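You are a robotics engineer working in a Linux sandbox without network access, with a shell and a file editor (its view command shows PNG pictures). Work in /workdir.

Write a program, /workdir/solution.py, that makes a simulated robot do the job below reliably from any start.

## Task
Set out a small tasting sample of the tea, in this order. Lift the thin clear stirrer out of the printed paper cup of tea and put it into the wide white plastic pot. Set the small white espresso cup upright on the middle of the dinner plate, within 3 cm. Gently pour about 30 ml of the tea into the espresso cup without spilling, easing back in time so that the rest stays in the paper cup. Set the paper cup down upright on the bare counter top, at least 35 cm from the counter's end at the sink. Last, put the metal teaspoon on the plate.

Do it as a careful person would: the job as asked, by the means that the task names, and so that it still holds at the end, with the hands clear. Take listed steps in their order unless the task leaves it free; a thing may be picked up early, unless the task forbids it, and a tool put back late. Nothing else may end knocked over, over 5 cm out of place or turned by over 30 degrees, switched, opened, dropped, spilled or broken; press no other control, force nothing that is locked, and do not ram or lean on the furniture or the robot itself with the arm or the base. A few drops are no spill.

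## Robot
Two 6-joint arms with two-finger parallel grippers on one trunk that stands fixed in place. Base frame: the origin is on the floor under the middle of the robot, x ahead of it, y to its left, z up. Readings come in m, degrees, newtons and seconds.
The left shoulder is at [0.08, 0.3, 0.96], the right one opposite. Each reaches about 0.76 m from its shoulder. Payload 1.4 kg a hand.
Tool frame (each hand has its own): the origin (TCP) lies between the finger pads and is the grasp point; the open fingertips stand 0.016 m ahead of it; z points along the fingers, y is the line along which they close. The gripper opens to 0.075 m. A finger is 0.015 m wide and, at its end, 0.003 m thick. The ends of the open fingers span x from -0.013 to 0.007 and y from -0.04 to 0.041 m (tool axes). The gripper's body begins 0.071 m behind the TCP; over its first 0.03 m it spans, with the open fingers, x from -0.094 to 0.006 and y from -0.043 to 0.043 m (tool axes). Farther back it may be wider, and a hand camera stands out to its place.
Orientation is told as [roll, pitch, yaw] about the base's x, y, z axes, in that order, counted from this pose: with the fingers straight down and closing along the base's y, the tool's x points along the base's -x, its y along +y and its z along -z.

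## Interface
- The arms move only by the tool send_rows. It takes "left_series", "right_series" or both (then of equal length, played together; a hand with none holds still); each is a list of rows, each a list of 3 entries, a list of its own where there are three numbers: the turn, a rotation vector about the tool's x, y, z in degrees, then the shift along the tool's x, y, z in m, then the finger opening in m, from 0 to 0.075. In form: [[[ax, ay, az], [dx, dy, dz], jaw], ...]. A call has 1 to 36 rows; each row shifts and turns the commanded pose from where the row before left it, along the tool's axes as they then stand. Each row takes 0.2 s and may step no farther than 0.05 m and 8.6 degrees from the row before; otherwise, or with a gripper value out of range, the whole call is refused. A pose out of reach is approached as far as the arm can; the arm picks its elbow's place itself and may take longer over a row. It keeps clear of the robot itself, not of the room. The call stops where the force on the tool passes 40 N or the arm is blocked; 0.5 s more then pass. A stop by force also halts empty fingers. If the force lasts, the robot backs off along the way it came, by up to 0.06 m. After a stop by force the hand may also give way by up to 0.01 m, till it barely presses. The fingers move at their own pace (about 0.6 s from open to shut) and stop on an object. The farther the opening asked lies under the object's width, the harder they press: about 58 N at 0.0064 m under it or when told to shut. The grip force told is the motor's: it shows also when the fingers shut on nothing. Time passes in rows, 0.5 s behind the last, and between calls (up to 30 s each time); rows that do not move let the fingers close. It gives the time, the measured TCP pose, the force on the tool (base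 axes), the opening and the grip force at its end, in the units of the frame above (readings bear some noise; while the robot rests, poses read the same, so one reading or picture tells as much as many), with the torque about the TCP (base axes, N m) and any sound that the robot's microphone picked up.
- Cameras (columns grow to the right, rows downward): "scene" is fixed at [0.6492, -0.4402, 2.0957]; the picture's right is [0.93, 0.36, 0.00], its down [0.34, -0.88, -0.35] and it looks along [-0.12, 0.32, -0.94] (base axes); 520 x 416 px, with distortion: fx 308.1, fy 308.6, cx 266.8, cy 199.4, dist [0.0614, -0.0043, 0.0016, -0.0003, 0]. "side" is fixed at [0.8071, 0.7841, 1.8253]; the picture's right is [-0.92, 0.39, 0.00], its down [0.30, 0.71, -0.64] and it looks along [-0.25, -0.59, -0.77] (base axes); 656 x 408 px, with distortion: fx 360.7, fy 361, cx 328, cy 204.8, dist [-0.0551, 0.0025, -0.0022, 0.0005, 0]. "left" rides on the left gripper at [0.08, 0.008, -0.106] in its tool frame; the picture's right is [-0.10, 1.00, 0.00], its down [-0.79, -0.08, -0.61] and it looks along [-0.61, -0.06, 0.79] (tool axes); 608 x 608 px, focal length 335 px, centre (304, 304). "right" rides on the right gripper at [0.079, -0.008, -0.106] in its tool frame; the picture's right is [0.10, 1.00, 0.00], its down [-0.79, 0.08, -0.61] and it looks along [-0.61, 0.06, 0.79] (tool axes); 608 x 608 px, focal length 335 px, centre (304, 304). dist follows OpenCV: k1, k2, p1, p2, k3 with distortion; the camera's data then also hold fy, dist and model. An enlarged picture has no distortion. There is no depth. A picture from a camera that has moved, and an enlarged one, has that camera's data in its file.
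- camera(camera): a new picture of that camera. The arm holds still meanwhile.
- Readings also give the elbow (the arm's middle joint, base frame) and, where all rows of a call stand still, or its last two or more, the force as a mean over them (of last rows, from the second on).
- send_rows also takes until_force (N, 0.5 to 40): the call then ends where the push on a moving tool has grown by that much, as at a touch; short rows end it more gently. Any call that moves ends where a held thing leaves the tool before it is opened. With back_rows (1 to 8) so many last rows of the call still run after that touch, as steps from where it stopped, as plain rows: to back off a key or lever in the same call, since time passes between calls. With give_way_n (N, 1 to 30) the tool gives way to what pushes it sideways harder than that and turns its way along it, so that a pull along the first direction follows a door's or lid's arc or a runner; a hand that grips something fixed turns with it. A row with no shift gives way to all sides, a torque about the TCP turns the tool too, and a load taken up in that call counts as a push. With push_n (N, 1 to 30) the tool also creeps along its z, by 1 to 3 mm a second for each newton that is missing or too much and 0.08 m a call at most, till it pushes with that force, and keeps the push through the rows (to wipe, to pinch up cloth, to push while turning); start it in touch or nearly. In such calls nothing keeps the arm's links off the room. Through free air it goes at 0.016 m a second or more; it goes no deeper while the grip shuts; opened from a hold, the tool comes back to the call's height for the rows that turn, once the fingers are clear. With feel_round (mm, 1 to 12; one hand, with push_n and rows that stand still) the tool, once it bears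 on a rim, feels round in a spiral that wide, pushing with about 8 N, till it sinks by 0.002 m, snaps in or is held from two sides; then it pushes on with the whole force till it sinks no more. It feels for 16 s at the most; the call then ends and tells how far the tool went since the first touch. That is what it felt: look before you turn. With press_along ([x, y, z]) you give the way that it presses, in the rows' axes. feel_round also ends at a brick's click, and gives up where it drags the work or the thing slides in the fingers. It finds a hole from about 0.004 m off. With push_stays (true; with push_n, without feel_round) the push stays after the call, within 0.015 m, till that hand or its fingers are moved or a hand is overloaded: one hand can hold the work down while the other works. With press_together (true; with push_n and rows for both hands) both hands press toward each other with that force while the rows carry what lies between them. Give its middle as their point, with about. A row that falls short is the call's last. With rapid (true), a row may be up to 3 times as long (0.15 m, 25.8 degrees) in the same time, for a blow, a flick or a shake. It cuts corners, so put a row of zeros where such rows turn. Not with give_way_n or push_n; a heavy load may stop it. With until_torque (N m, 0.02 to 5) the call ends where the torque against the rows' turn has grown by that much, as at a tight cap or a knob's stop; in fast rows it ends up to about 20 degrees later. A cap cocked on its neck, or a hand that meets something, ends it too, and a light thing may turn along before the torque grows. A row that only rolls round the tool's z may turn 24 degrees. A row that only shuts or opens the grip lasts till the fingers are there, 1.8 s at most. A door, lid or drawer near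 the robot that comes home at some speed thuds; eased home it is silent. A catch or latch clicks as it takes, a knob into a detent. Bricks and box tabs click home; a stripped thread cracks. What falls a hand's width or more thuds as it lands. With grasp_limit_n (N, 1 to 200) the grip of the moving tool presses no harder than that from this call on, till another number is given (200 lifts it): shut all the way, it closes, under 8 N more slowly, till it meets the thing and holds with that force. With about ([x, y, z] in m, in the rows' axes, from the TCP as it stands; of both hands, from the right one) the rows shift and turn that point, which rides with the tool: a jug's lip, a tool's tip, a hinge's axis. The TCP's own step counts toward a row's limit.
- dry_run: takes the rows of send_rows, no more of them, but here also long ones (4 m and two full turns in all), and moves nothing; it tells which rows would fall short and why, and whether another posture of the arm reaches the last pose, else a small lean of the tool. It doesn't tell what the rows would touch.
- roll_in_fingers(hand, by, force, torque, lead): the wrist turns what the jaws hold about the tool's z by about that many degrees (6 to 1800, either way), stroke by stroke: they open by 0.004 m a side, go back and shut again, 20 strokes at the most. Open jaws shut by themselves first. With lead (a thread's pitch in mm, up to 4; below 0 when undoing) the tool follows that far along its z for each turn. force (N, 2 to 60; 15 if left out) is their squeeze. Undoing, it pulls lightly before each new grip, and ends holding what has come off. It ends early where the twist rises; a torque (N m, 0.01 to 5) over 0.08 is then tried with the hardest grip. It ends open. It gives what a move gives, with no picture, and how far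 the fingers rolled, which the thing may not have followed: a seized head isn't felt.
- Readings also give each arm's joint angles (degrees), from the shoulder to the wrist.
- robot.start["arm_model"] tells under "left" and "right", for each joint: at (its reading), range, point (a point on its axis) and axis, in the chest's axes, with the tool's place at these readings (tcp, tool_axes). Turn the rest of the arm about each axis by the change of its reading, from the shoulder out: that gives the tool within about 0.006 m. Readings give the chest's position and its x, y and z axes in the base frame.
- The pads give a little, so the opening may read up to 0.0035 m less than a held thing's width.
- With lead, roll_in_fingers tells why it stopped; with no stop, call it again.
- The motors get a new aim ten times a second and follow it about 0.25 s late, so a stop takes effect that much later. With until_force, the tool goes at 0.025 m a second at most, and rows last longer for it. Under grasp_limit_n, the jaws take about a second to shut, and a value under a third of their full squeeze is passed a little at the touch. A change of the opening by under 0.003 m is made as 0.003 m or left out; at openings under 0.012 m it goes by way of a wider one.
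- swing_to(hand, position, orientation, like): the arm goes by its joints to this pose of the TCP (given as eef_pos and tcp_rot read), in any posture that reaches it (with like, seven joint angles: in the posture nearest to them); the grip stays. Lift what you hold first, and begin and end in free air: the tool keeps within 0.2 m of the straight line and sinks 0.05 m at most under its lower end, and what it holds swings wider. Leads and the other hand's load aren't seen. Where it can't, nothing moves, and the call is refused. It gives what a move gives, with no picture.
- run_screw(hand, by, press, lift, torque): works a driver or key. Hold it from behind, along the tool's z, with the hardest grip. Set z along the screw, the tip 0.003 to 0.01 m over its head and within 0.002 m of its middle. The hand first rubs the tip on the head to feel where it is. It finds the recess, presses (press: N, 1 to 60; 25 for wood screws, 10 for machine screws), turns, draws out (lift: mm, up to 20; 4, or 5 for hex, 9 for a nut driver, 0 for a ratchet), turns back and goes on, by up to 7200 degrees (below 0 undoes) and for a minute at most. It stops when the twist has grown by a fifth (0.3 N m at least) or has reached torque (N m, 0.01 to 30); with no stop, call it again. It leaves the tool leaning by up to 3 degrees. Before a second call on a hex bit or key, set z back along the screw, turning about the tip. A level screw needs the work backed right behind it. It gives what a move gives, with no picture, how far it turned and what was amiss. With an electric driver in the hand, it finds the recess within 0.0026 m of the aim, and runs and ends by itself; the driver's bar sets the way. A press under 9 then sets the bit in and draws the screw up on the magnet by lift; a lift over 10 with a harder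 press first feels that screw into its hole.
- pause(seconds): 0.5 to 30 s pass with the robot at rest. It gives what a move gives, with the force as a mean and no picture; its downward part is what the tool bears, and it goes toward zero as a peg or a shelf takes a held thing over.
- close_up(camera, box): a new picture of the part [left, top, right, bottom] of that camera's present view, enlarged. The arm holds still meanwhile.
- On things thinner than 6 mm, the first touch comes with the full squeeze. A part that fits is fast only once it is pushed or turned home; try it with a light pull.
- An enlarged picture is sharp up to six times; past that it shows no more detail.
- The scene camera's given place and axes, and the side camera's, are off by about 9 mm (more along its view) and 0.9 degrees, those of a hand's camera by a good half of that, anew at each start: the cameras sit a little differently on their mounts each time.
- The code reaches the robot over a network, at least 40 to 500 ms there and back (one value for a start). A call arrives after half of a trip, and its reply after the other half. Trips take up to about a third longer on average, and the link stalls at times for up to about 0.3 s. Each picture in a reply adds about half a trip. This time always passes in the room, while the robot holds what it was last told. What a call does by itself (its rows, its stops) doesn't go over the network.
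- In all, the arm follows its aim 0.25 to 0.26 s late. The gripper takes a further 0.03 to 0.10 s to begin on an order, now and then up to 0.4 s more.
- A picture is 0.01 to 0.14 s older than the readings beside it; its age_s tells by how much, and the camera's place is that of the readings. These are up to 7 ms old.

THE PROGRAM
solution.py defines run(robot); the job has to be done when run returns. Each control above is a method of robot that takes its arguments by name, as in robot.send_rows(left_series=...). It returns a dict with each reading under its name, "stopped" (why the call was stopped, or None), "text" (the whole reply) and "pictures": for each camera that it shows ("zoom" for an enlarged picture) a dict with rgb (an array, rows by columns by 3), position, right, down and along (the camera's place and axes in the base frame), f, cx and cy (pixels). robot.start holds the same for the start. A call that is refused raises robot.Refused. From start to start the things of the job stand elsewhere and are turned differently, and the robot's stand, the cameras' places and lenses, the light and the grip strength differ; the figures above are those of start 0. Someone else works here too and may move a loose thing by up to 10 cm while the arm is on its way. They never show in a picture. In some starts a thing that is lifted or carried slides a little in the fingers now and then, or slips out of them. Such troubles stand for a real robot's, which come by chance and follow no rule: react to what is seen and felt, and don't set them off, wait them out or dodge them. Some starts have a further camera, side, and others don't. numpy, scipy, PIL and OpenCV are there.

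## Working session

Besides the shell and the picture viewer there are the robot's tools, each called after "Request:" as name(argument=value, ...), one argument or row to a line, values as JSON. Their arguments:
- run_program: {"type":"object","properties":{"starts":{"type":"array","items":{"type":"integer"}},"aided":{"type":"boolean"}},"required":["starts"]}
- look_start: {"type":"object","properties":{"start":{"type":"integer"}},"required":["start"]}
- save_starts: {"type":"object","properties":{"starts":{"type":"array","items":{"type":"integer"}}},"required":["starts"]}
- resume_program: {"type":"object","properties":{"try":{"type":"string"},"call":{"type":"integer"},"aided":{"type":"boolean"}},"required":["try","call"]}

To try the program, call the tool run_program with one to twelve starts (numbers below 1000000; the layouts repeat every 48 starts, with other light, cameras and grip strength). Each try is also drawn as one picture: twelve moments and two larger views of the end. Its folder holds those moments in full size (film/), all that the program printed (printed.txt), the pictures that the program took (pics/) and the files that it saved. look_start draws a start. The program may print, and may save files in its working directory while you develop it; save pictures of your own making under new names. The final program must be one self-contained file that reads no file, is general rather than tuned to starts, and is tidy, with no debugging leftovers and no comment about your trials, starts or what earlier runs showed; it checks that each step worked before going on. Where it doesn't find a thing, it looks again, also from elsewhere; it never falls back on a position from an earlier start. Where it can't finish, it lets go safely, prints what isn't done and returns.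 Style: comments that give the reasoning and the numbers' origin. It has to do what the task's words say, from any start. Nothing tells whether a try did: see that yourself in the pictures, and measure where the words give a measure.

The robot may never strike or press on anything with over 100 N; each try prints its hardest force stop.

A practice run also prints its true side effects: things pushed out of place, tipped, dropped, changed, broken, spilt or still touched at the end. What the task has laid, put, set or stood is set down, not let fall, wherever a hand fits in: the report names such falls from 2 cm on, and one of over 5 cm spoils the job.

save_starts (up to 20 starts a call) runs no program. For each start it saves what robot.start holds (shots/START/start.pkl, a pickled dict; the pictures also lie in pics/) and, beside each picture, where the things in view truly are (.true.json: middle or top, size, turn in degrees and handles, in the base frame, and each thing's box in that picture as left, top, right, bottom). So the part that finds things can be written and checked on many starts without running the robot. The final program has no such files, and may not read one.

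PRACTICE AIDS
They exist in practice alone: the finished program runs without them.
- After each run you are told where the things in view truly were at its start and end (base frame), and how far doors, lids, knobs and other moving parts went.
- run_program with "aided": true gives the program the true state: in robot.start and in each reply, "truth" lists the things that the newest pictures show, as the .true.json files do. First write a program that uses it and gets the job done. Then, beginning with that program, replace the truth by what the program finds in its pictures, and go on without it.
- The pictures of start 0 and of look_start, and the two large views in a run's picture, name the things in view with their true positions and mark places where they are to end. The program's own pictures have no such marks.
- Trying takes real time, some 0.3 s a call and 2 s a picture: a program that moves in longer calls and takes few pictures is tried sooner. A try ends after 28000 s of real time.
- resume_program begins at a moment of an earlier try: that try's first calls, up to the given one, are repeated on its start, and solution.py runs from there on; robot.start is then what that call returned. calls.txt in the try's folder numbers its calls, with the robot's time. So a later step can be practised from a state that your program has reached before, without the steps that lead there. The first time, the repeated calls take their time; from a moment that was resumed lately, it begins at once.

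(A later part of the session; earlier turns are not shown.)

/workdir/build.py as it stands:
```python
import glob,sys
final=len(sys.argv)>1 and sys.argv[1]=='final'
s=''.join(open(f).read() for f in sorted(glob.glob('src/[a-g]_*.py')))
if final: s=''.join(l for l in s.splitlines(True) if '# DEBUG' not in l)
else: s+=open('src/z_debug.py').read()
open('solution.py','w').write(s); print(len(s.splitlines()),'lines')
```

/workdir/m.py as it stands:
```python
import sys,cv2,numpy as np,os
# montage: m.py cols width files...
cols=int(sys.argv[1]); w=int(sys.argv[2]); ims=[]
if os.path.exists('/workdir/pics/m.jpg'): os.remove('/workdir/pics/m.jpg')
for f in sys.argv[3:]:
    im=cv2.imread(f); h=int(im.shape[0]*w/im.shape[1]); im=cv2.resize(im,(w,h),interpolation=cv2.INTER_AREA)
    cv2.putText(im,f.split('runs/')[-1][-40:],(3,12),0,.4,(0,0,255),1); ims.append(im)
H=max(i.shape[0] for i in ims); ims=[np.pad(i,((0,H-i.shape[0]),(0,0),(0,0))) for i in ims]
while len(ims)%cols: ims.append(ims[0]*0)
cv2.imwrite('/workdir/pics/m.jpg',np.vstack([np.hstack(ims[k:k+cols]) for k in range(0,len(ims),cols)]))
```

View /workdir/pics/m.jpg

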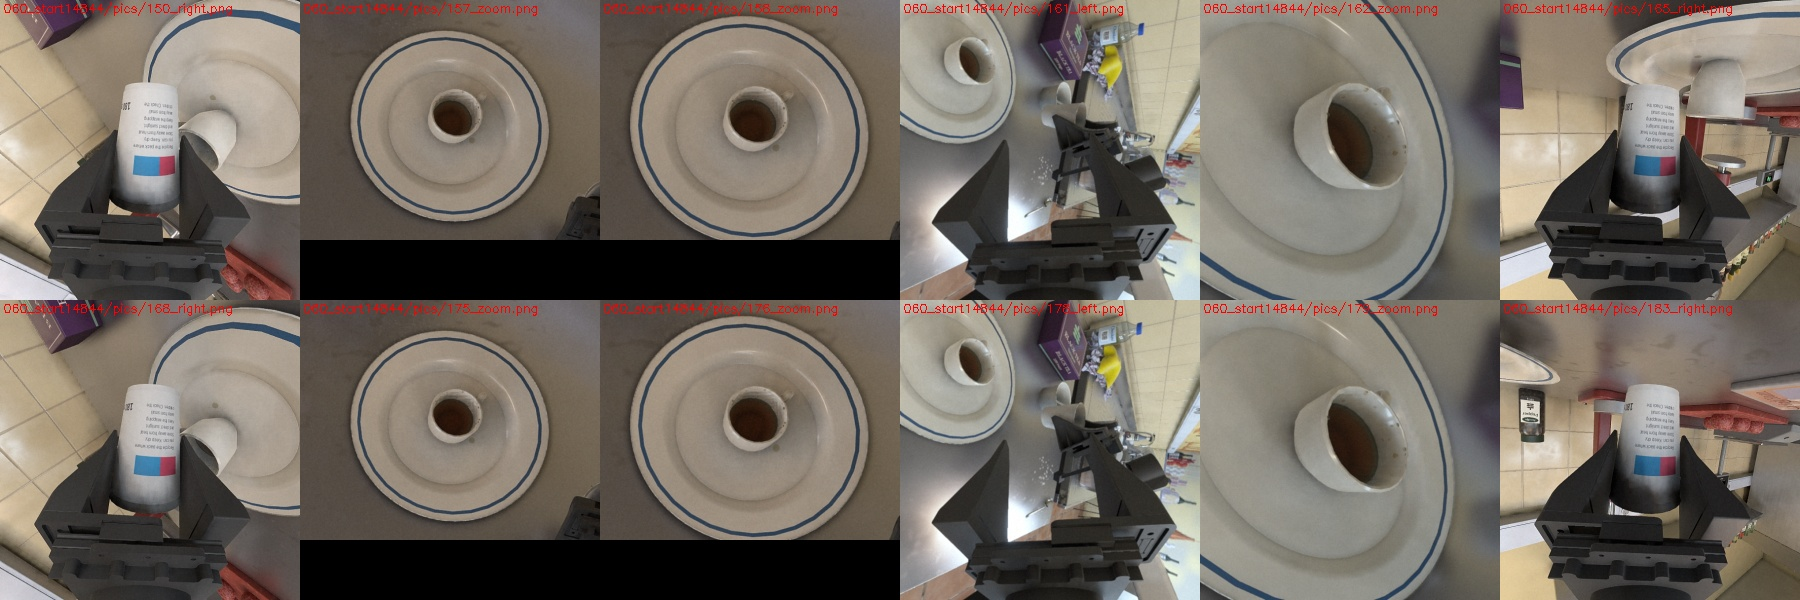

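```bash
cd /workdir && grep -H "sample reads" runs/04[0-9]_*/printed.txt runs/05[0-9]_*/printed.txt runs/060_*/printed.txt | grep -E "(3[3-9]|2[0-7]) ml"; sed -n 1,40p replay.py; cat src/z_debug.py | head -80
```

```text
runs/046_start260/printed.txt:All done; the sample reads 33 ml.
runs/046_start263/printed.txt:All done; the sample reads 39 ml.
runs/046_start265/printed.txt:All done; the sample reads 33 ml.
runs/046_start266/printed.txt:All done; the sample reads 33 ml.
runs/046_start268/printed.txt:All done; the sample reads 34 ml.
runs/046_start269/printed.txt:All done; the sample reads 33 ml.
runs/049_start288/printed.txt:All done; the sample reads 34 ml.
runs/049_start329/printed.txt:All done; the sample reads 26 ml.
runs/050_start337/printed.txt:All done; the sample reads 27 ml.
runs/050_start341/printed.txt:All done; the sample reads 37 ml.
runs/050_start345/printed.txt:All done; the sample reads 26 ml.
runs/052_start288/printed.txt:All done; the sample reads 33 ml.
runs/052_start329/printed.txt:All done; the sample reads 34 ml.
runs/052_start39/printed.txt:All done; the sample reads 27 ml.
runs/058_start173248/printed.txt:All done; the sample reads 27 ml.
runs/060_start14844/printed.txt:All done; the sample reads 35 ml.
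"""replays a dev run's log through the present source; writes the state files into the run's folder"""
import sys,os,pickle,cv2,numpy as np,tools,lg
import solution as S
run=sys.argv[1]; stop=int(sys.argv[2]) if len(sys.argv)>2 else 10**9
L=lg.log(run); start=int(run.split('start')[1])
class Stop(BaseException): pass
class R:
    class Refused(Exception): pass
    def __init__(s): s.start=tools.load(start); s.n=0
    def __getattr__(s,name):
        def f(**kw):
            if s.n>=min(stop,len(L)): raise Stop
            e=L[s.n]; assert e[0]==name,(s.n,e[0],name); s.n+=1
            r=dict(e[2])
            if name=='send_rows': r={**e[3],**r}
            if 'pictures' in r: r['pictures']={k:{**p,'rgb':cv2.imdecode(p['rgb'],1)} for k,p in r['pictures'].items()}
            return r
        return f
rb=R(); job=S.Job(rb); os.makedirs(f'/workdir/rp/{run}',exist_ok=True); os.chdir(f'/workdir/rp/{run}')
try: job.work()
except Stop: S.dump(job,'state_%03d.pkl'%rb.n)
except S.Trouble as t: print(t)
open('trace.txt','w').write('\n'.join(S.LINES)+'\n')


import pickle, time, traceback
np.set_printoptions(suppress=True, linewidth=200)
_call = Cell.call
LOG = []
LEADS = []
T0 = time.time()
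def call(s, name, **kw):
    r = _call(s, name, **kw)
    tag = getattr(s, 'stage', 'start')
    LOG.append((name, {k: v for k, v in kw.items() if 'series' not in k}, {k: v for k, v in r.items() if k != 'text'} if name != 'send_rows' else {'text': r['text']}, {k: v for k, v in s.readings.items() if k not in ('pictures', 'text')}, tag))
    if name == 'send_rows':
        h = 'right' if 'right_series' in kw else 'left'; a = s.arms[h == 'left']
        out('%d t=%.1f' % (len(LOG) - 1, r['time_s']), h[0], len(kw[h + '_series']), a.pose[:3, 3].round(4), r[h + '_tcp_rot'], 'F', r[h + '_contact_force'], 'w', r[h + '_gripper_width'], r[h + '_gripper_force'],
            *[l for l in r['text'].split('\n') if l and not l.startswith(('left_', 'right_', 'chest', 'time')) and 'joints allow' not in l], r['stopped'] or '')
    return r
LINES = []
def out(*a): LINES.append(' '.join(map(str, a)))
def both(*a): out(*a); _print(*a)
_print = print
print = both
def note(s, kind, arm, view, outline, thing, share, T):
    n = len(LOG) - 1
    if view is not None and outline is not None:
        im = view.rgb[:, :, ::-1].astype(np.uint8).copy(); im[view.clear < .5] //= 2
        for u in view.project(outline[0]): cv2.circle(im, (int(u[0] * 16), int(u[1] * 16)), 12, (0, 255, 0), -1, cv2.LINE_AA, 4)
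        cv2.imwrite('dbg_%03d_%s_%s.jpg' % (n, kind, thing.name.split()[0]), im)
    if kind == 'film':
        v = view.moved(arm.pose); out('  %d film' % n, *np.r_[v.eye, v.axes.ravel(), s.espresso.place, tilt_of(arm.pose @ arm.grip)].round(4))
    elif kind == 'sight':
        out('  %d sight' % n, thing.name, 'ok' if share[0] else 'FAIL', {t.name.split()[0]: round(float(v), 2) for t, v in share[1].items()}, 'z %.1f' % np.linalg.norm(share[2][:6]), 'change', ((T[:3, 3] - arm.pose[:3, 3]) * 1000).round(1), np.degrees(rotvec_of(T[:3, :3] @ arm.pose[:3, :3].T)).round(1), 'off', ((T[:3, 3] - arm.reading()[:3, 3]) * 1000).round())
    elif kind == 'grip': out('  %d grip' % n, thing.name, np.round(share, 2), (T[:3, 3] * 1000).round(1), np.degrees(rotvec_of(T[:3, :3])).round(1))
    elif kind in ('examine', 'peak'):
        out('  %d' % n, kind, thing.name, round(float(share), 2), T[:3, 3].round(4), bearing(T[:3, 0]).round())
        if kind == 'peak' and thing.name == 'teaspoon': cv2.imwrite('chart_%03d.png' % n, view.rgb[:, :, ::-1].astype(np.uint8))
    elif kind == 'stirrer': out('  %d stirrer in' % n, thing.name, round(float(share), 2), 'lean', bearing(T[:3, 2]).round(), tilt_of(T).round())
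    elif kind == 'plan':
        if T is not None: out('  plan', thing.name, arm.side, round(share, 2), 'az', bearing(T[:3, 2]).round(), 'pitch', (tilt_of(T) - 90).round())
    elif kind == 'map': dump(s, 'state_%03d.pkl' % len(LOG)); out('  map tea', s.tea and round(s.tea, 1), 'sample', round(s.sample, 1), 'handle', s.espresso.pose is not None and bearing(s.espresso.pose[:3, 0]).round(), 'front/end %.3f %.3f' % (s.front, s.end), 'real %.0f' % (time.time() - T0))
    else: out('  %d ' % n + kind, np.round(share, 4 if kind == 'level' else 2))
def dump(s, name):
    keep = s.robot, s.steps, s.readings
    s.robot = s.steps = None; s.readings = {k: v for k, v in s.readings.items() if k != 'pictures'}
    labs = [(t.view, t.view.lab, t.view.clear) for t in (s.plate, s.pot, s.cup, s.espresso, s.spoon) if t.view is not None]
    for v, _, c in labs: v.lab, v.clear = None, np.packbits(c > .5, axis=1)
    pickle.dump(s, open(name, 'wb')); s.robot, s.steps, s.readings = keep
    for v, l, c in labs: v.lab, v.clear = l, c
import sys, types
if __name__ != 'solution':
    _m = sys.modules['solution'] = types.ModuleType('solution')
    for _n, _c in list(globals().items()):
        if isinstance(_c, type) and _c.__module__ == __name__: _c.__module__ = 'solution'; setattr(_m, _n, _c)
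class Unp(pickle.Unpickler):
    def find_class(s, m, n): return globals()[n] if n in globals() and not m.startswith(('numpy', 'builtins', 'collections')) else super().find_class(m, n)
def restore(robot, name):
    import types
    old = Unp(open(name, 'rb')).load(); old.robot = robot
    for v in {id(t.view): t.view for t in (old.plate, old.pot, old.cup, old.espresso, old.spoon) if t.view is not None}.values():
        v.clear = np.unpackbits(v.clear, axis=1)[:, :v.rgb.shape[1]].astype(np.float32)
        v.lab = cv2.GaussianBlur(cv2.cvtColor(v.rgb.astype(np.float32) / 255, cv2.COLOR_RGB2Lab), (0, 0), 0.8)
    d = dict(old.__dict__); init = Cell.__init__; Cell.__init__ = lambda *a: None
    Job.__init__(old, robot); Cell.__init__ = init; d.pop('steps'); old.__dict__.update(d)
    return old
Cell.call, Cell.note = call, note
_run = run
def run(robot):
    try: _run(robot)
    except Exception: both(traceback.format_exc())
    finally:
        open('trace.txt', 'w').write('\n'.join(LINES) + '\n')
        for e in LOG:
            for p in e[2].get('pictures', {}).values(): p['rgb'] = cv2.imencode('.png', p['rgb'])[1]
        pickle.dump(LOG, open('log.pkl', 'wb')); pickle.dump(LEADS, open('leads.pkl', 'wb'))
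```

```bash
cd /workdir && for s in 54845 24076; do ls runs/060_start$s/pics/*.png | sed 's/.*\///' | tail -40 | tr '\n' ' '; echo; done; python m.py 6 300 $(for s in 54845 24076; do ls runs/060_start$s/pics/*_{left,right}.png | sort | tail -9; done)
```

```text
150_right.png 152_right.png 159_zoom.png 160_zoom.png 163_left.png 164_zoom.png 167_right.png 177_zoom.png 178_zoom.png 179_zoom.png 180_zoom.png 181_zoom.png 182_scene.png 184_right.png 186_right.png 197_zoom.png 198_zoom.png 199_zoom.png 200_zoom.png 201_zoom.png 203_zoom.png 204_zoom.png 205_zoom.png 206_zoom.png 207_zoom.png 208_zoom.png 209_zoom.png 210_zoom.png 211_zoom.png 212_scene.png 214_right.png 216_right.png 226_right.png 228_right.png 238_zoom.png 239_zoom.png 240_zoom.png 241_zoom.png 242_zoom.png 243_scene.png 
180_zoom.png 181_zoom.png 182_zoom.png 183_zoom.png 184_zoom.png 185_scene.png 187_right.png 189_right.png 199_zoom.png 200_zoom.png 201_zoom.png 202_zoom.png 203_zoom.png 204_zoom.png 205_zoom.png 206_zoom.png 207_zoom.png 208_zoom.png 209_zoom.png 210_zoom.png 211_scene.png 213_right.png 215_right.png 224_right.png 233_zoom.png 234_zoom.png 235_zoom.png 236_zoom.png 237_zoom.png 238_scene.png 240_left.png 242_left.png 251_left.png 253_left.png 262_zoom.png 263_zoom.png 264_zoom.png 265_zoom.png 266_zoom.png 267_scene.png 
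```

View /workdir/pics/m.jpg

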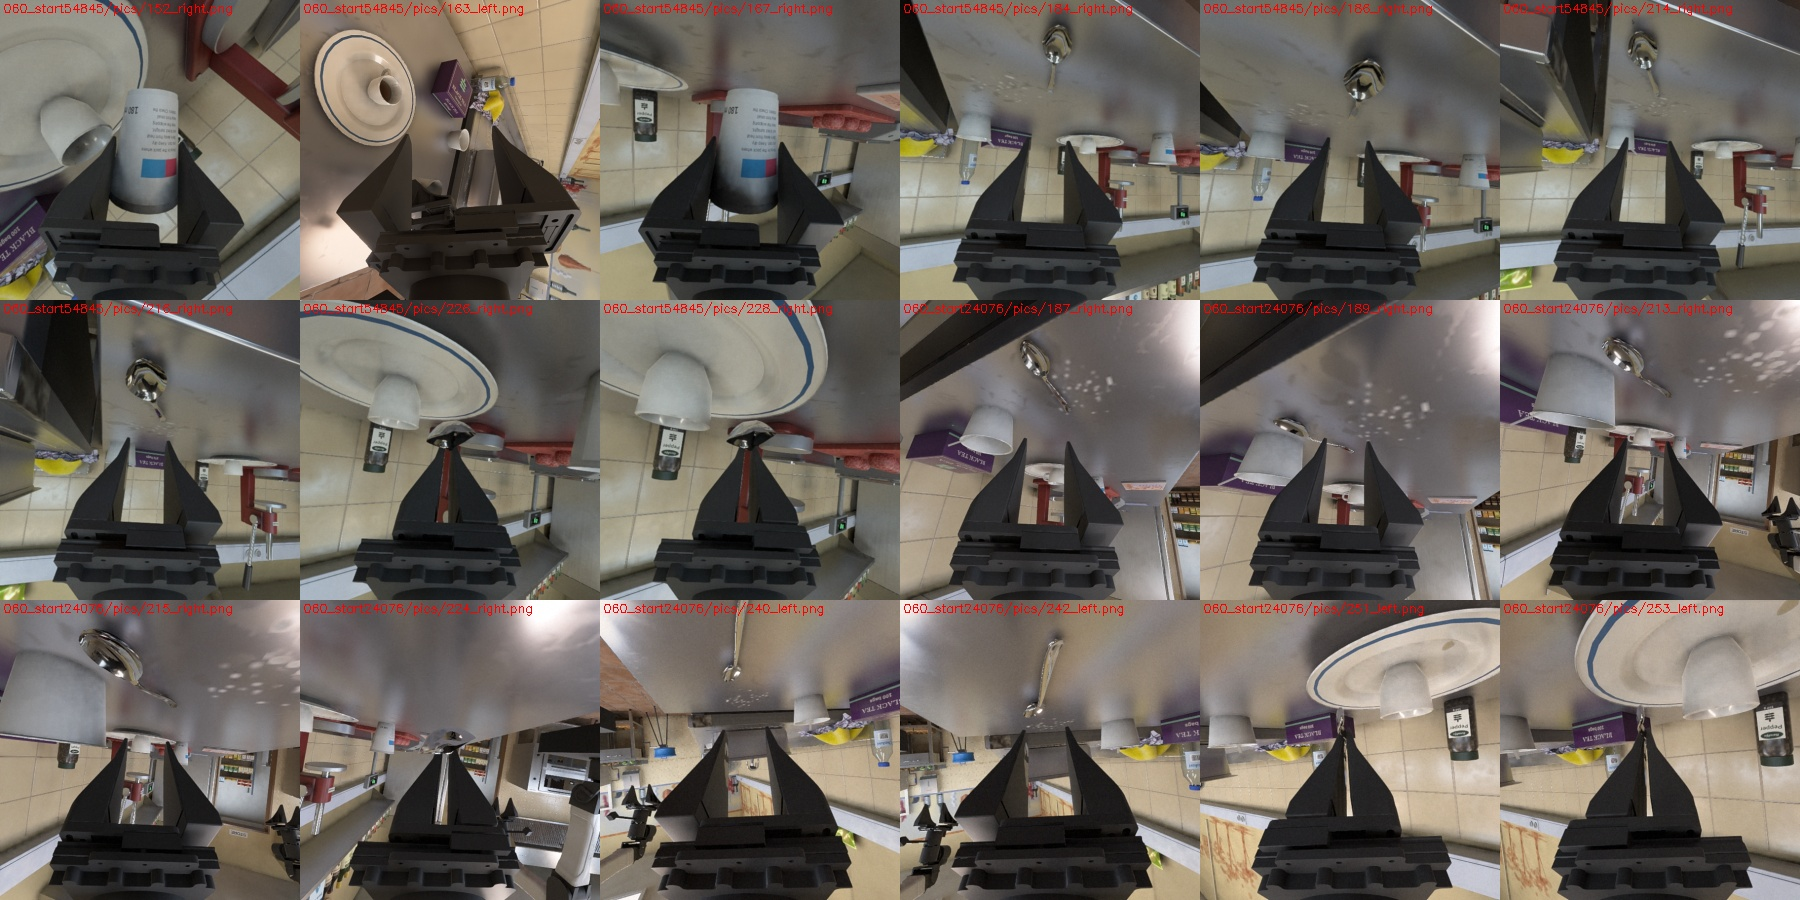

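```bash
cd /workdir && python build.py
```

```text
2135 lines
```

Request:
run_program(
  starts=[54845,14844],
)

```text
start 54845: the program ran to its end; ended at 330 s after 179 calls; force stops 0; side effects: none; picture: runs/061_start54845/film.png
truly, at the start (base frame, m): drink stirrer middle [0.559, -0.405, 0.907], turned -92.0 degrees; deli pot middle [0.726, -0.537, 0.881], turned 74.0 degrees; espresso cup middle [0.478, -0.244, 0.878], turned 6.0 degrees; dinner plate middle [0.71, -0.154, 0.862], turned 107.0 degrees; paper cup middle [0.55, -0.398, 0.894], turned -90.0 degrees; cooled counter top top [0.71, 0.65, 0.85], turned -90.0 degrees; teaspoon middle [0.397, -0.457, 0.857], turned -159.0 degrees; ham pack middle [0.43, 0.25, 0.855], turned -90.0 degrees; cooled counter defrost button middle [0.322, -0.441, 0.678], slid to -0.0 (shut 0.0, open 0.004); mince portion middle [0.66, 0.37, 0.889], turned 56.0 degrees; cooled counter standby button middle [0.322, -0.441, 0.663], slid to -0.0 (shut 0.0, open 0.004); mince portion middle [0.66, 0.47, 0.889], turned 67.0 degrees; prep board middle [0.71, 0.47, 0.859], turned -88.0 degrees; mince portion middle [0.66, 0.57, 0.889], turned -174.0 degrees; mince portion middle [0.76, 0.47, 0.889], turned -101.0 degrees; deep steel pan middle [0.592, -0.818, 0.94], turned -1.0 degrees
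truly, at the end (base frame, m): drink stirrer middle [0.729, -0.524, 0.892], turned -88.0 degrees; deli pot middle [0.726, -0.537, 0.881], turned 74.0 degrees; espresso cup middle [0.723, -0.151, 0.883], turned 13.0 degrees; dinner plate middle [0.71, -0.154, 0.862], turned 107.0 degrees; paper cup middle [0.52, -0.026, 0.894], turned -50.0 degrees; cooled counter top top [0.71, 0.65, 0.85], turned -90.0 degrees; teaspoon middle [0.673, -0.098, 0.874], turned -145.0 degrees
truly, parts that move: cooled counter defrost button slides from 0 (shut) to 4 (open) mm: -0 at the start, -0 to -0 on the way, -0 at the end; cooled counter standby button slides from 0 (shut) to 4 (open) mm: -0 at the start, -0 to -0 on the way, -0 at the end; burger press ram slides from 0 (shut) to 97 (open) mm: -0 at the start, -0 to -0 on the way, -0 at the end; burger press lever turns from 0 (shut) to 92 (open) degrees: -0 at the start, -0 to -0 on the way, -0 at the end
All done; the sample reads 30 ml.

start 14844: the program ran to its end; ended at 297 s after 184 calls; force stops 0; side effects: none; picture: runs/061_start14844/film.png
truly, at the start (base frame, m): drink stirrer middle [0.559, -0.405, 0.907], turned -92.0 degrees; deli pot middle [0.711, -0.426, 0.881], turned -29.0 degrees; espresso cup middle [0.426, -0.224, 0.878], turned -60.0 degrees; dinner plate middle [0.652, -0.159, 0.862], turned 93.0 degrees; paper cup middle [0.55, -0.398, 0.894], turned -90.0 degrees; cooled counter top top [0.71, 0.65, 0.85], turned -90.0 degrees; teaspoon middle [0.376, -0.497, 0.857], turned -75.0 degrees; ham pack middle [0.43, 0.25, 0.855], turned -90.0 degrees; mince portion middle [0.66, 0.37, 0.889], turned 56.0 degrees; cooled counter defrost button middle [0.322,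 -0.441, 0.678], slid to -0.0 (shut 0.0, open 0.004); cooled counter standby button middle [0.322, -0.441, 0.663], slid to -0.0 (shut 0.0, open 0.004); mince portion middle [0.66, 0.47, 0.889], turned 67.0 degrees; prep board middle [0.71, 0.47, 0.859], turned -88.0 degrees; mince portion middle [0.66, 0.57, 0.889], turned -174.0 degrees; mince portion middle [0.76, 0.47, 0.889], turned -101.0 degrees; deep steel pan middle [0.592, -0.818, 0.94], turned -1.0 degrees
truly, at the end (base frame, m): drink stirrer middle [0.707, -0.439, 0.89], turned 164.0 degrees; deli pot middle [0.711, -0.426, 0.881], turned -29.0 degrees; espresso cup middle [0.663, -0.165, 0.883], turned -24.0 degrees; dinner plate middle [0.652, -0.159, 0.862], turned 93.0 degrees; paper cup middle [0.503, 0.016, 0.894], turned -47.0 degrees; cooled counter top top [0.71, 0.65, 0.85], turned -90.0 degrees; teaspoon middle [0.637, -0.101, 0.869], turned 38.0 degrees
truly, parts that move: cooled counter defrost button slides from 0 (shut) to 4 (open) mm: -0 at the start, -0 to -0 on the way, -0 at the end; cooled counter standby button slides from 0 (shut) to 4 (open) mm: -0 at the start, -0 to -0 on the way, -0 at the end; burger press ram slides from 0 (shut) to 97 (open) mm: -0 at the start, -0 to -0 on the way, -0 at the end; burger press lever turns from 0 (shut) to 92 (open) degrees: -0 at the start, -0 to -0 on the way, -0 at the end; condenser panel turns from 0 (shut) to 95 (open) degrees: 0 at the start, 0 to 0 on the way, 0 at the end
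All done; the sample reads 34 ml.
```

```bash
cd /workdir && cp final_060.py solution.py; ls -d runs/061_*; grep -E "tilt|pour |map tea|level|grip paper|While|All done" runs/061_start14844/trace.txt | cut -c1-200; echo; grep -n "plan teaspoon" runs/061_start54845/trace.txt; awk '/plan teaspoon/{f=1} f' runs/061_start54845/trace.txt | cut -c1-220 | head -60
```

```text
runs/061_start14844
runs/061_start54845
  map tea None sample 0.0 handle -60.0 front/end 0.333 -0.587 real 110
  map tea None sample 0.0 handle -60.0 front/end 0.333 -0.587 real 225
  map tea None sample 0.0 handle -24.0 front/end 0.333 -0.587 real 333
  98 level [ 0.0418 71.0072  0.    ]
  98 overhead level 68.8
  109 grip paper cup [0.77 0.84 0.86 0.55] [-0.1 -0.9 -0. ] [-0.1  1.   0.2]
  109 pour [ 71.01  57.36  65.47  90.    55.     0.47  33.98 630.07   2.6 ]
  111 grip paper cup [0.78 0.87 0.88 0.56] [ 0.1  0.1 -0. ] [-0.1  0.2  0.1]
  113 grip paper cup [0.78 0.8  0.86 0.64] [ 0.  -0.1  0. ] [-0.2  0.1  0.1]
  115 tilt [16.5   2.2  63.94 63.89]
  124 level [0 0 0]
  124 level [ 0.0185 12.9223  1.    ]
  map tea 71.0 sample 12.9 handle -24.0 front/end 0.333 -0.587 real 566
  124 pour [ 71.01  60.79  65.47  90.    55.     0.46  37.58 630.06   2.54]
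  126 grip paper cup [0.77 0.87 0.9  0.55] [-0.   0.1 -0.1] [ 0.1  0.  -0.2]
  128 grip paper cup [0.73 0.78 0.85 0.65] [-0.  -0.1 -0. ] [-0.2 -0.   0.2]
  130 tilt [28.5   2.88 67.92 67.96]
  139 level [ 0.0297 33.5206  0.    ]
  139 overhead level 30.47
  map tea 71.0 sample 33.5 handle -24.0 front/end 0.333 -0.587 real 753
  141 grip paper cup [0.8  0.88 0.9  0.57] [-0.1  0.1  0. ] [ 0.1 -0.  -0.2]
  map tea 71.0 sample 33.5 handle -24.0 front/end 0.333 -0.587 real 874
  map tea 71.0 sample 33.5 handle -24.0 front/end 0.333 -0.587 real 1045
All done; the sample reads 34 ml.

195:  plan teaspoon right 0.96 az 21.0 pitch 45.0
  plan teaspoon right 0.96 az 21.0 pitch 45.0
152 t=287.2 r 15 [ 0.3262 -0.4686  0.9675] [-7.2, -43.7, 28.3] F [-1.2, 0.5, 1.2] w 0.033 0.1 
  153 sight teaspoon ok {'teaspoon': 0.58, 'dinner': 0.73, 'plastic': 0.78, 'paper': 0.85, 'espresso': 0.75} z 1.3 change [-1.   2.2  1. ] [ 0.4  0.  -0.5] off [-20.  14.   3.]
154 t=290.3 r 7 [ 0.3642 -0.456   0.9088] [-8.1, -43.8, 28.5] F [-0.4, -1.2, 2.1] w 0.033 0.1 
  155 sight teaspoon ok {'teaspoon': 0.48, 'dinner': 0.78, 'plastic': 0.79, 'paper': 0.88, 'espresso': 0.74} z 0.5 change [-0.4 -0.7 -0.4] [ 0.1  0.  -0.1] off [-22.  13.   1.]
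156 t=292.5 r 3 [ 0.3605 -0.4528  0.9046] [-6.3, -43.8, 27.6] F [-2.2, 1.5, 0.6] w 0.033 0.0 
157 t=294.8 r 7 [ 0.3736 -0.4521  0.8692] [-7.7, -44.0, 28.1] F [-0.6, 0.4, 2.2] w 0.033 0.1 
158 t=296.2 r 3 [ 0.3741 -0.4525  0.8684] [-8.1, -44.1, 28.4] F [-2.9, 0.0, 4.0] w 0.033 0.6 
159 t=299.4 r 1 [ 0.3768 -0.4532  0.8682] [-8.9, -44.7, 29.0] F [-0.4, -0.3, 3.5] w 0.0056 18.3 
160 t=301.6 r 6 [ 0.3795 -0.4554  0.9141] [-10.6, -45.0, 30.1] F [0.2, -0.3, -3.0] w 0.0056 18.9 
161 t=305.0 r 13 [ 0.5948 -0.1348  0.9413] [-9.2, -47.6, 45.1] F [-8.8, -2.6, -2.1] w 0.0056 18.6 
  162 sight dinner plate ok {'dinner': 0.92, 'paper': 0.83, 'espresso': 0.76} z 0.7 change [ 0.5 -0.6  0.2] [-0.2 -0.2  0.1] off [-19.   2.  -4.]
163 t=307.8 r 5 [ 0.6444 -0.0995  0.9337] [-9.6, -48.1, 45.6] F [2.8, 0.0, -0.5] w 0.0056 18.8 
  164 sight dinner plate ok {'dinner': 0.93, 'espresso': 0.8} z 0.3 change [-0.1  0.  -0.4] [ 0.  0. -0.] off [-18.   0.  -6.]
165 t=310.1 r 3 [ 0.6402 -0.0998  0.9245] [-7.5, -47.1, 44.2] F [-5.1, -1.6, -0.1] w 0.0056 18.4 
166 t=312.6 r 8 [ 0.6491 -0.0938  0.8871] [-8.3, -47.3, 44.7] F [-14.0, -5.4, -0.8] w 0.0056 18.5 
167 t=314.0 r 3 [ 0.6531 -0.0925  0.8838] [-9.1, -48.4, 45.4] F [5.5, 0.3, 2.0] w 0.0056 18.3 
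168 t=315.5 r 3 [ 0.6562 -0.0918  0.8833] [-9.8, -49.1, 45.9] F [-1.1, -0.3, 2.4] w 0.0056 18.8 
169 t=316.8 r 1 [ 0.656  -0.0914  0.8832] [-9.8, -49.1, 45.9] F [-1.4, 0.0, 0.6] w 0.0215 0.0 
170 t=318.9 r 6 [ 0.6506 -0.0968  0.9294] [-11.0, -50.2, 47.1] F [-0.4, 0.6, -2.6] w 0.0215 0.1 
171 t=320.6 r 4 [ 0.6448 -0.1015  0.9815] [-12.4, -51.9, 48.4] F [5.7, 1.8, 0.1] w 0.0215 0.2 
172 t=326.1 r 23 [ 0.1731 -0.6101  1.0847] [-4.4, -28.2, -65.3] F [3.2, -4.3, 4.8] w 0.0746 0.2 
  173 examine dinner plate 1.0 [ 0.6931 -0.1487  0.85  ] 0.0
  174 examine plastic pot 0.96 [ 0.7035 -0.5314  0.85  ] 0.0
  175 examine paper cup 0.74 [ 0.504  -0.0183  0.85  ] 33.0
  176 examine espresso cup 0.86 [ 0.6968 -0.1479  0.855 ] 12.0
  177 examine teaspoon 0.57 [ 0.6564 -0.0923  0.855 ] -147.0
  178 stirrer in paper cup -4.27 lean 22.0 15.0
  178 stirrer in plastic pot 47.22 lean 72.0 53.0
  map tea 70.6 sample 30.5 handle 12.0 front/end 0.293 -0.590 real 1089
All done; the sample reads 30 ml.
```

```bash
cd /workdir && ls runs/061_start14844/dbg_*level*; ls runs/061_start14844/pics | awk '$0>"138" && $0<"165"' | tr '\n' ' '; grep -n "def tea_level" -A 42 src/*.py | cut -d- -f3- | cut -c1-170; grep -h -B1 -A1 "level \[0 0 0\]" runs/0[45]*/trace.txt | head -40
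```

```text
runs/061_start14844/dbg_098_level_paper.jpg
runs/061_start14844/dbg_124_level_espresso.jpg
runs/061_start14844/dbg_139_level_espresso.jpg
140_zoom.json 140_zoom.png 141_zoom.json 141_zoom.png 144_left.json 144_left.png 145_zoom.json 145_zoom.png 149_right.json 149_right.png 151_right.json 151_right.png 158_zoom.json 158_zoom.png 159_zoom.json 159_zoom.png 162_left.json 162_left.png 163_zoom.json 163_zoom.png src/d_survey.py:91:def tea_level(view, vessel):
    """Height of the tea's edge on the inner wall, or None if the vessel shows no tea."""
    levels = np.arange(vessel.floor + 0.001, vessel.height - 0.008, 0.0002)[:, None, None]
    out = heading(np.arange(0, 360, 3.0))
    edge = vessel.place + vessel.inside(levels) * out + levels * UP
    shows = vessel.shows(edge, view.eye) * sample(view.clear, view.project(edge))
    tea, wet, dry, wall = ((sample(view.lab, view.project(edge + side * out)) * shows[..., None]).sum(1)
                           / (shows.sum(1)[:, None] + 10) + 1e-6 for side in (-0.005, -0.0008, 0.0008, 0.002))
    # Shade darkens the wall too, but only tea is redder than it: by 0.25 or more in a / L, shade by 0.04.
    darkening = (dry - wet)[:, 0] * (tea[:, 1] / tea[:, 0] - wall[:, 1] / wall[:, 0] > 0.1)
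    return levels[darkening.argmax()].item() if darkening.max() > 4 else None


def leaning_stirrer(view, vessel):
    """The likeliest pose of a stirrer with its foot on the vessel's floor and its shaft on the
    rim, and over how many millimetres the picture bears that out."""
    field, lengths = edge_field(view, 0.8), np.arange(0.012, Stirrer.length + 0.012, 0.003)
    pixel = np.linalg.norm(vessel.place - view.eye) / view.focal[0]

    def weigh(lean, askew, back):
        foot = vessel.place + 0.006 * UP - (back * (vessel.inside(0.006) - 0.003))[:, None] * heading(lean + askew)
        axis = unit(vessel.place + vessel.height * UP + (vessel.inside(vessel.height) - 0.003) * heading(lean) - foot)
        points = foot[:, None] + lengths[:, None] * axis[:, None]
        px = view.project(points)
        step = (px[:, -1:] - px[:, :1]) / (len(lengths) - 1)
        normal = unit(step[..., ::-1] * [1, -1])
        # It looks 2 to 6 mm wide as it is twisted, and both its edges have to show. Past its top they have to end.
        weight = vessel.shows(points, view.eye) * np.where(lengths < Stirrer.length, 1, -0.5)
        evidence = -np.inf
        for half in np.array([0.0011, 0.0017, 0.0024, 0.0031]) / pixel:
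            edges = [(sample(field, px + side * normal) * doubled(normal)).sum(-1) for side in (half, -half)]
            evidence = np.maximum(evidence, ((np.maximum(np.minimum(*edges), 0) - 0.15) * weight).sum(1))
        evidence = evidence * np.linalg.norm(step[:, 0], axis=1) * pixel * 1000
        slant = np.degrees(np.arccos(axis[:, 2]))
        # Mostly it slides right across; that settles what one picture leaves open.
        return evidence - 2 * (1 - back) - 2 * (askew / 30) ** 2, foot, bearing(axis), slant

    coarse = np.array(combinations(np.arange(0, 360, 1.5), np.arange(-48, 49, 4), [1, 0.6, 0.2, -0.3]))
    likely = coarse[:, np.argsort(-weigh(*coarse)[0])[:40]]
    nudges = np.array(combinations([-0.5, 0, 0.5], [-1.4, 0, 1.4], [-0.13, 0, 0.1]))
    evidence, foot, lean, slant = weigh(*(likely[:, :, None] + nudges[:, None]).reshape(3, -1))
    best = evidence.argmax()
    return rigid(about(2, lean[best]) @ about(1, slant[best]), foot[best]), evidence[best]
109 t=193.6 r 25 [ 0.1726 -0.6106  1.085 ] [-1.4, -27.3, -69.1] F [3.0, -3.9, 3.7] w 0.0749 0.0 
  109 level [0 0 0]
  109 level [ 0.0187 13.2626  1.    ]
```

```bash
cd /workdir && python m.py 4 450 runs/061_start14844/pics/144_left.png runs/061_start14844/pics/145_zoom.png runs/061_start14844/dbg_124_level_espresso.jpg runs/061_start14844/dbg_139_level_espresso.jpg; grep -h -A1 " level \[ " runs/0[3-6]*/trace.txt | grep -B1 "overhead level" | grep -v "^--" | paste - - | awk '{gsub(/[\[\]]/,""); print $4, $NF}' | awk '$1<45' | sort -n | awk '{b=int($1/5); n[b]++; s[b]+=$2-$1; q[b]+=($2-$1)^2} END{for(b=0;b<9;b++) if(n[b]) printf "%d-%d ml n=%d overhead-aslant mean %.1f sd %.1f\n", b*5,b*5+5,n[b],s[b]/n[b],sqrt(q[b]/n[b]-(s[b]/n[b])^2)}'
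```

```text
10-15 ml n=16 overhead-aslant mean -0.6 sd 0.5
15-20 ml n=11 overhead-aslant mean -0.0 sd 1.0
20-25 ml n=6 overhead-aslant mean 0.2 sd 0.5
25-30 ml n=15 overhead-aslant mean 0.2 sd 1.4
30-35 ml n=24 overhead-aslant mean 0.1 sd 1.0
35-40 ml n=2 overhead-aslant mean -0.0 sd 0.8
```

View /workdir/pics/m.jpg

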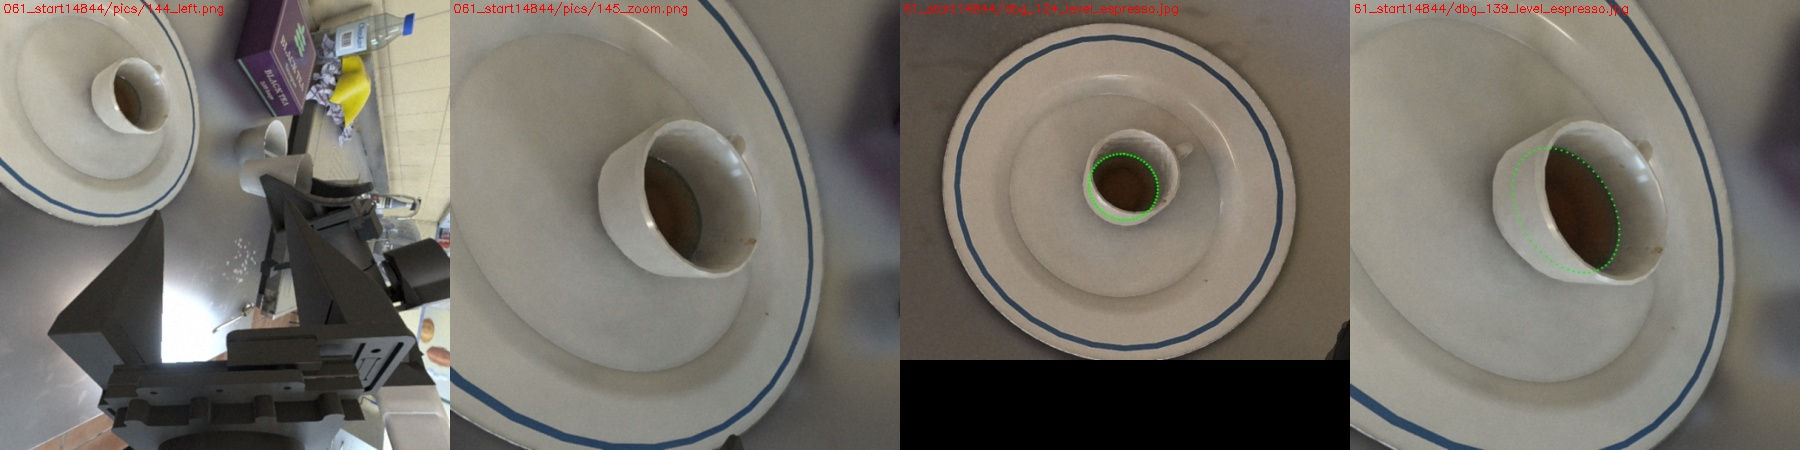

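```bash
cd /workdir && python build.py final && cmp solution.py final_060.py && echo same && grep -nE "DEBUG|open\(|pickle|truth" solution.py; for s in 20513 53577 33335 63947 36867 65569 19772 47592 22786 52399 48177 93006; do ls -d runs/*_start$s 2>/dev/null; echo -n "$((s%48)) "; done
```

```text
2042 lines
same
17 9 23 11 3 1 44 24 34 31 33 30 
```

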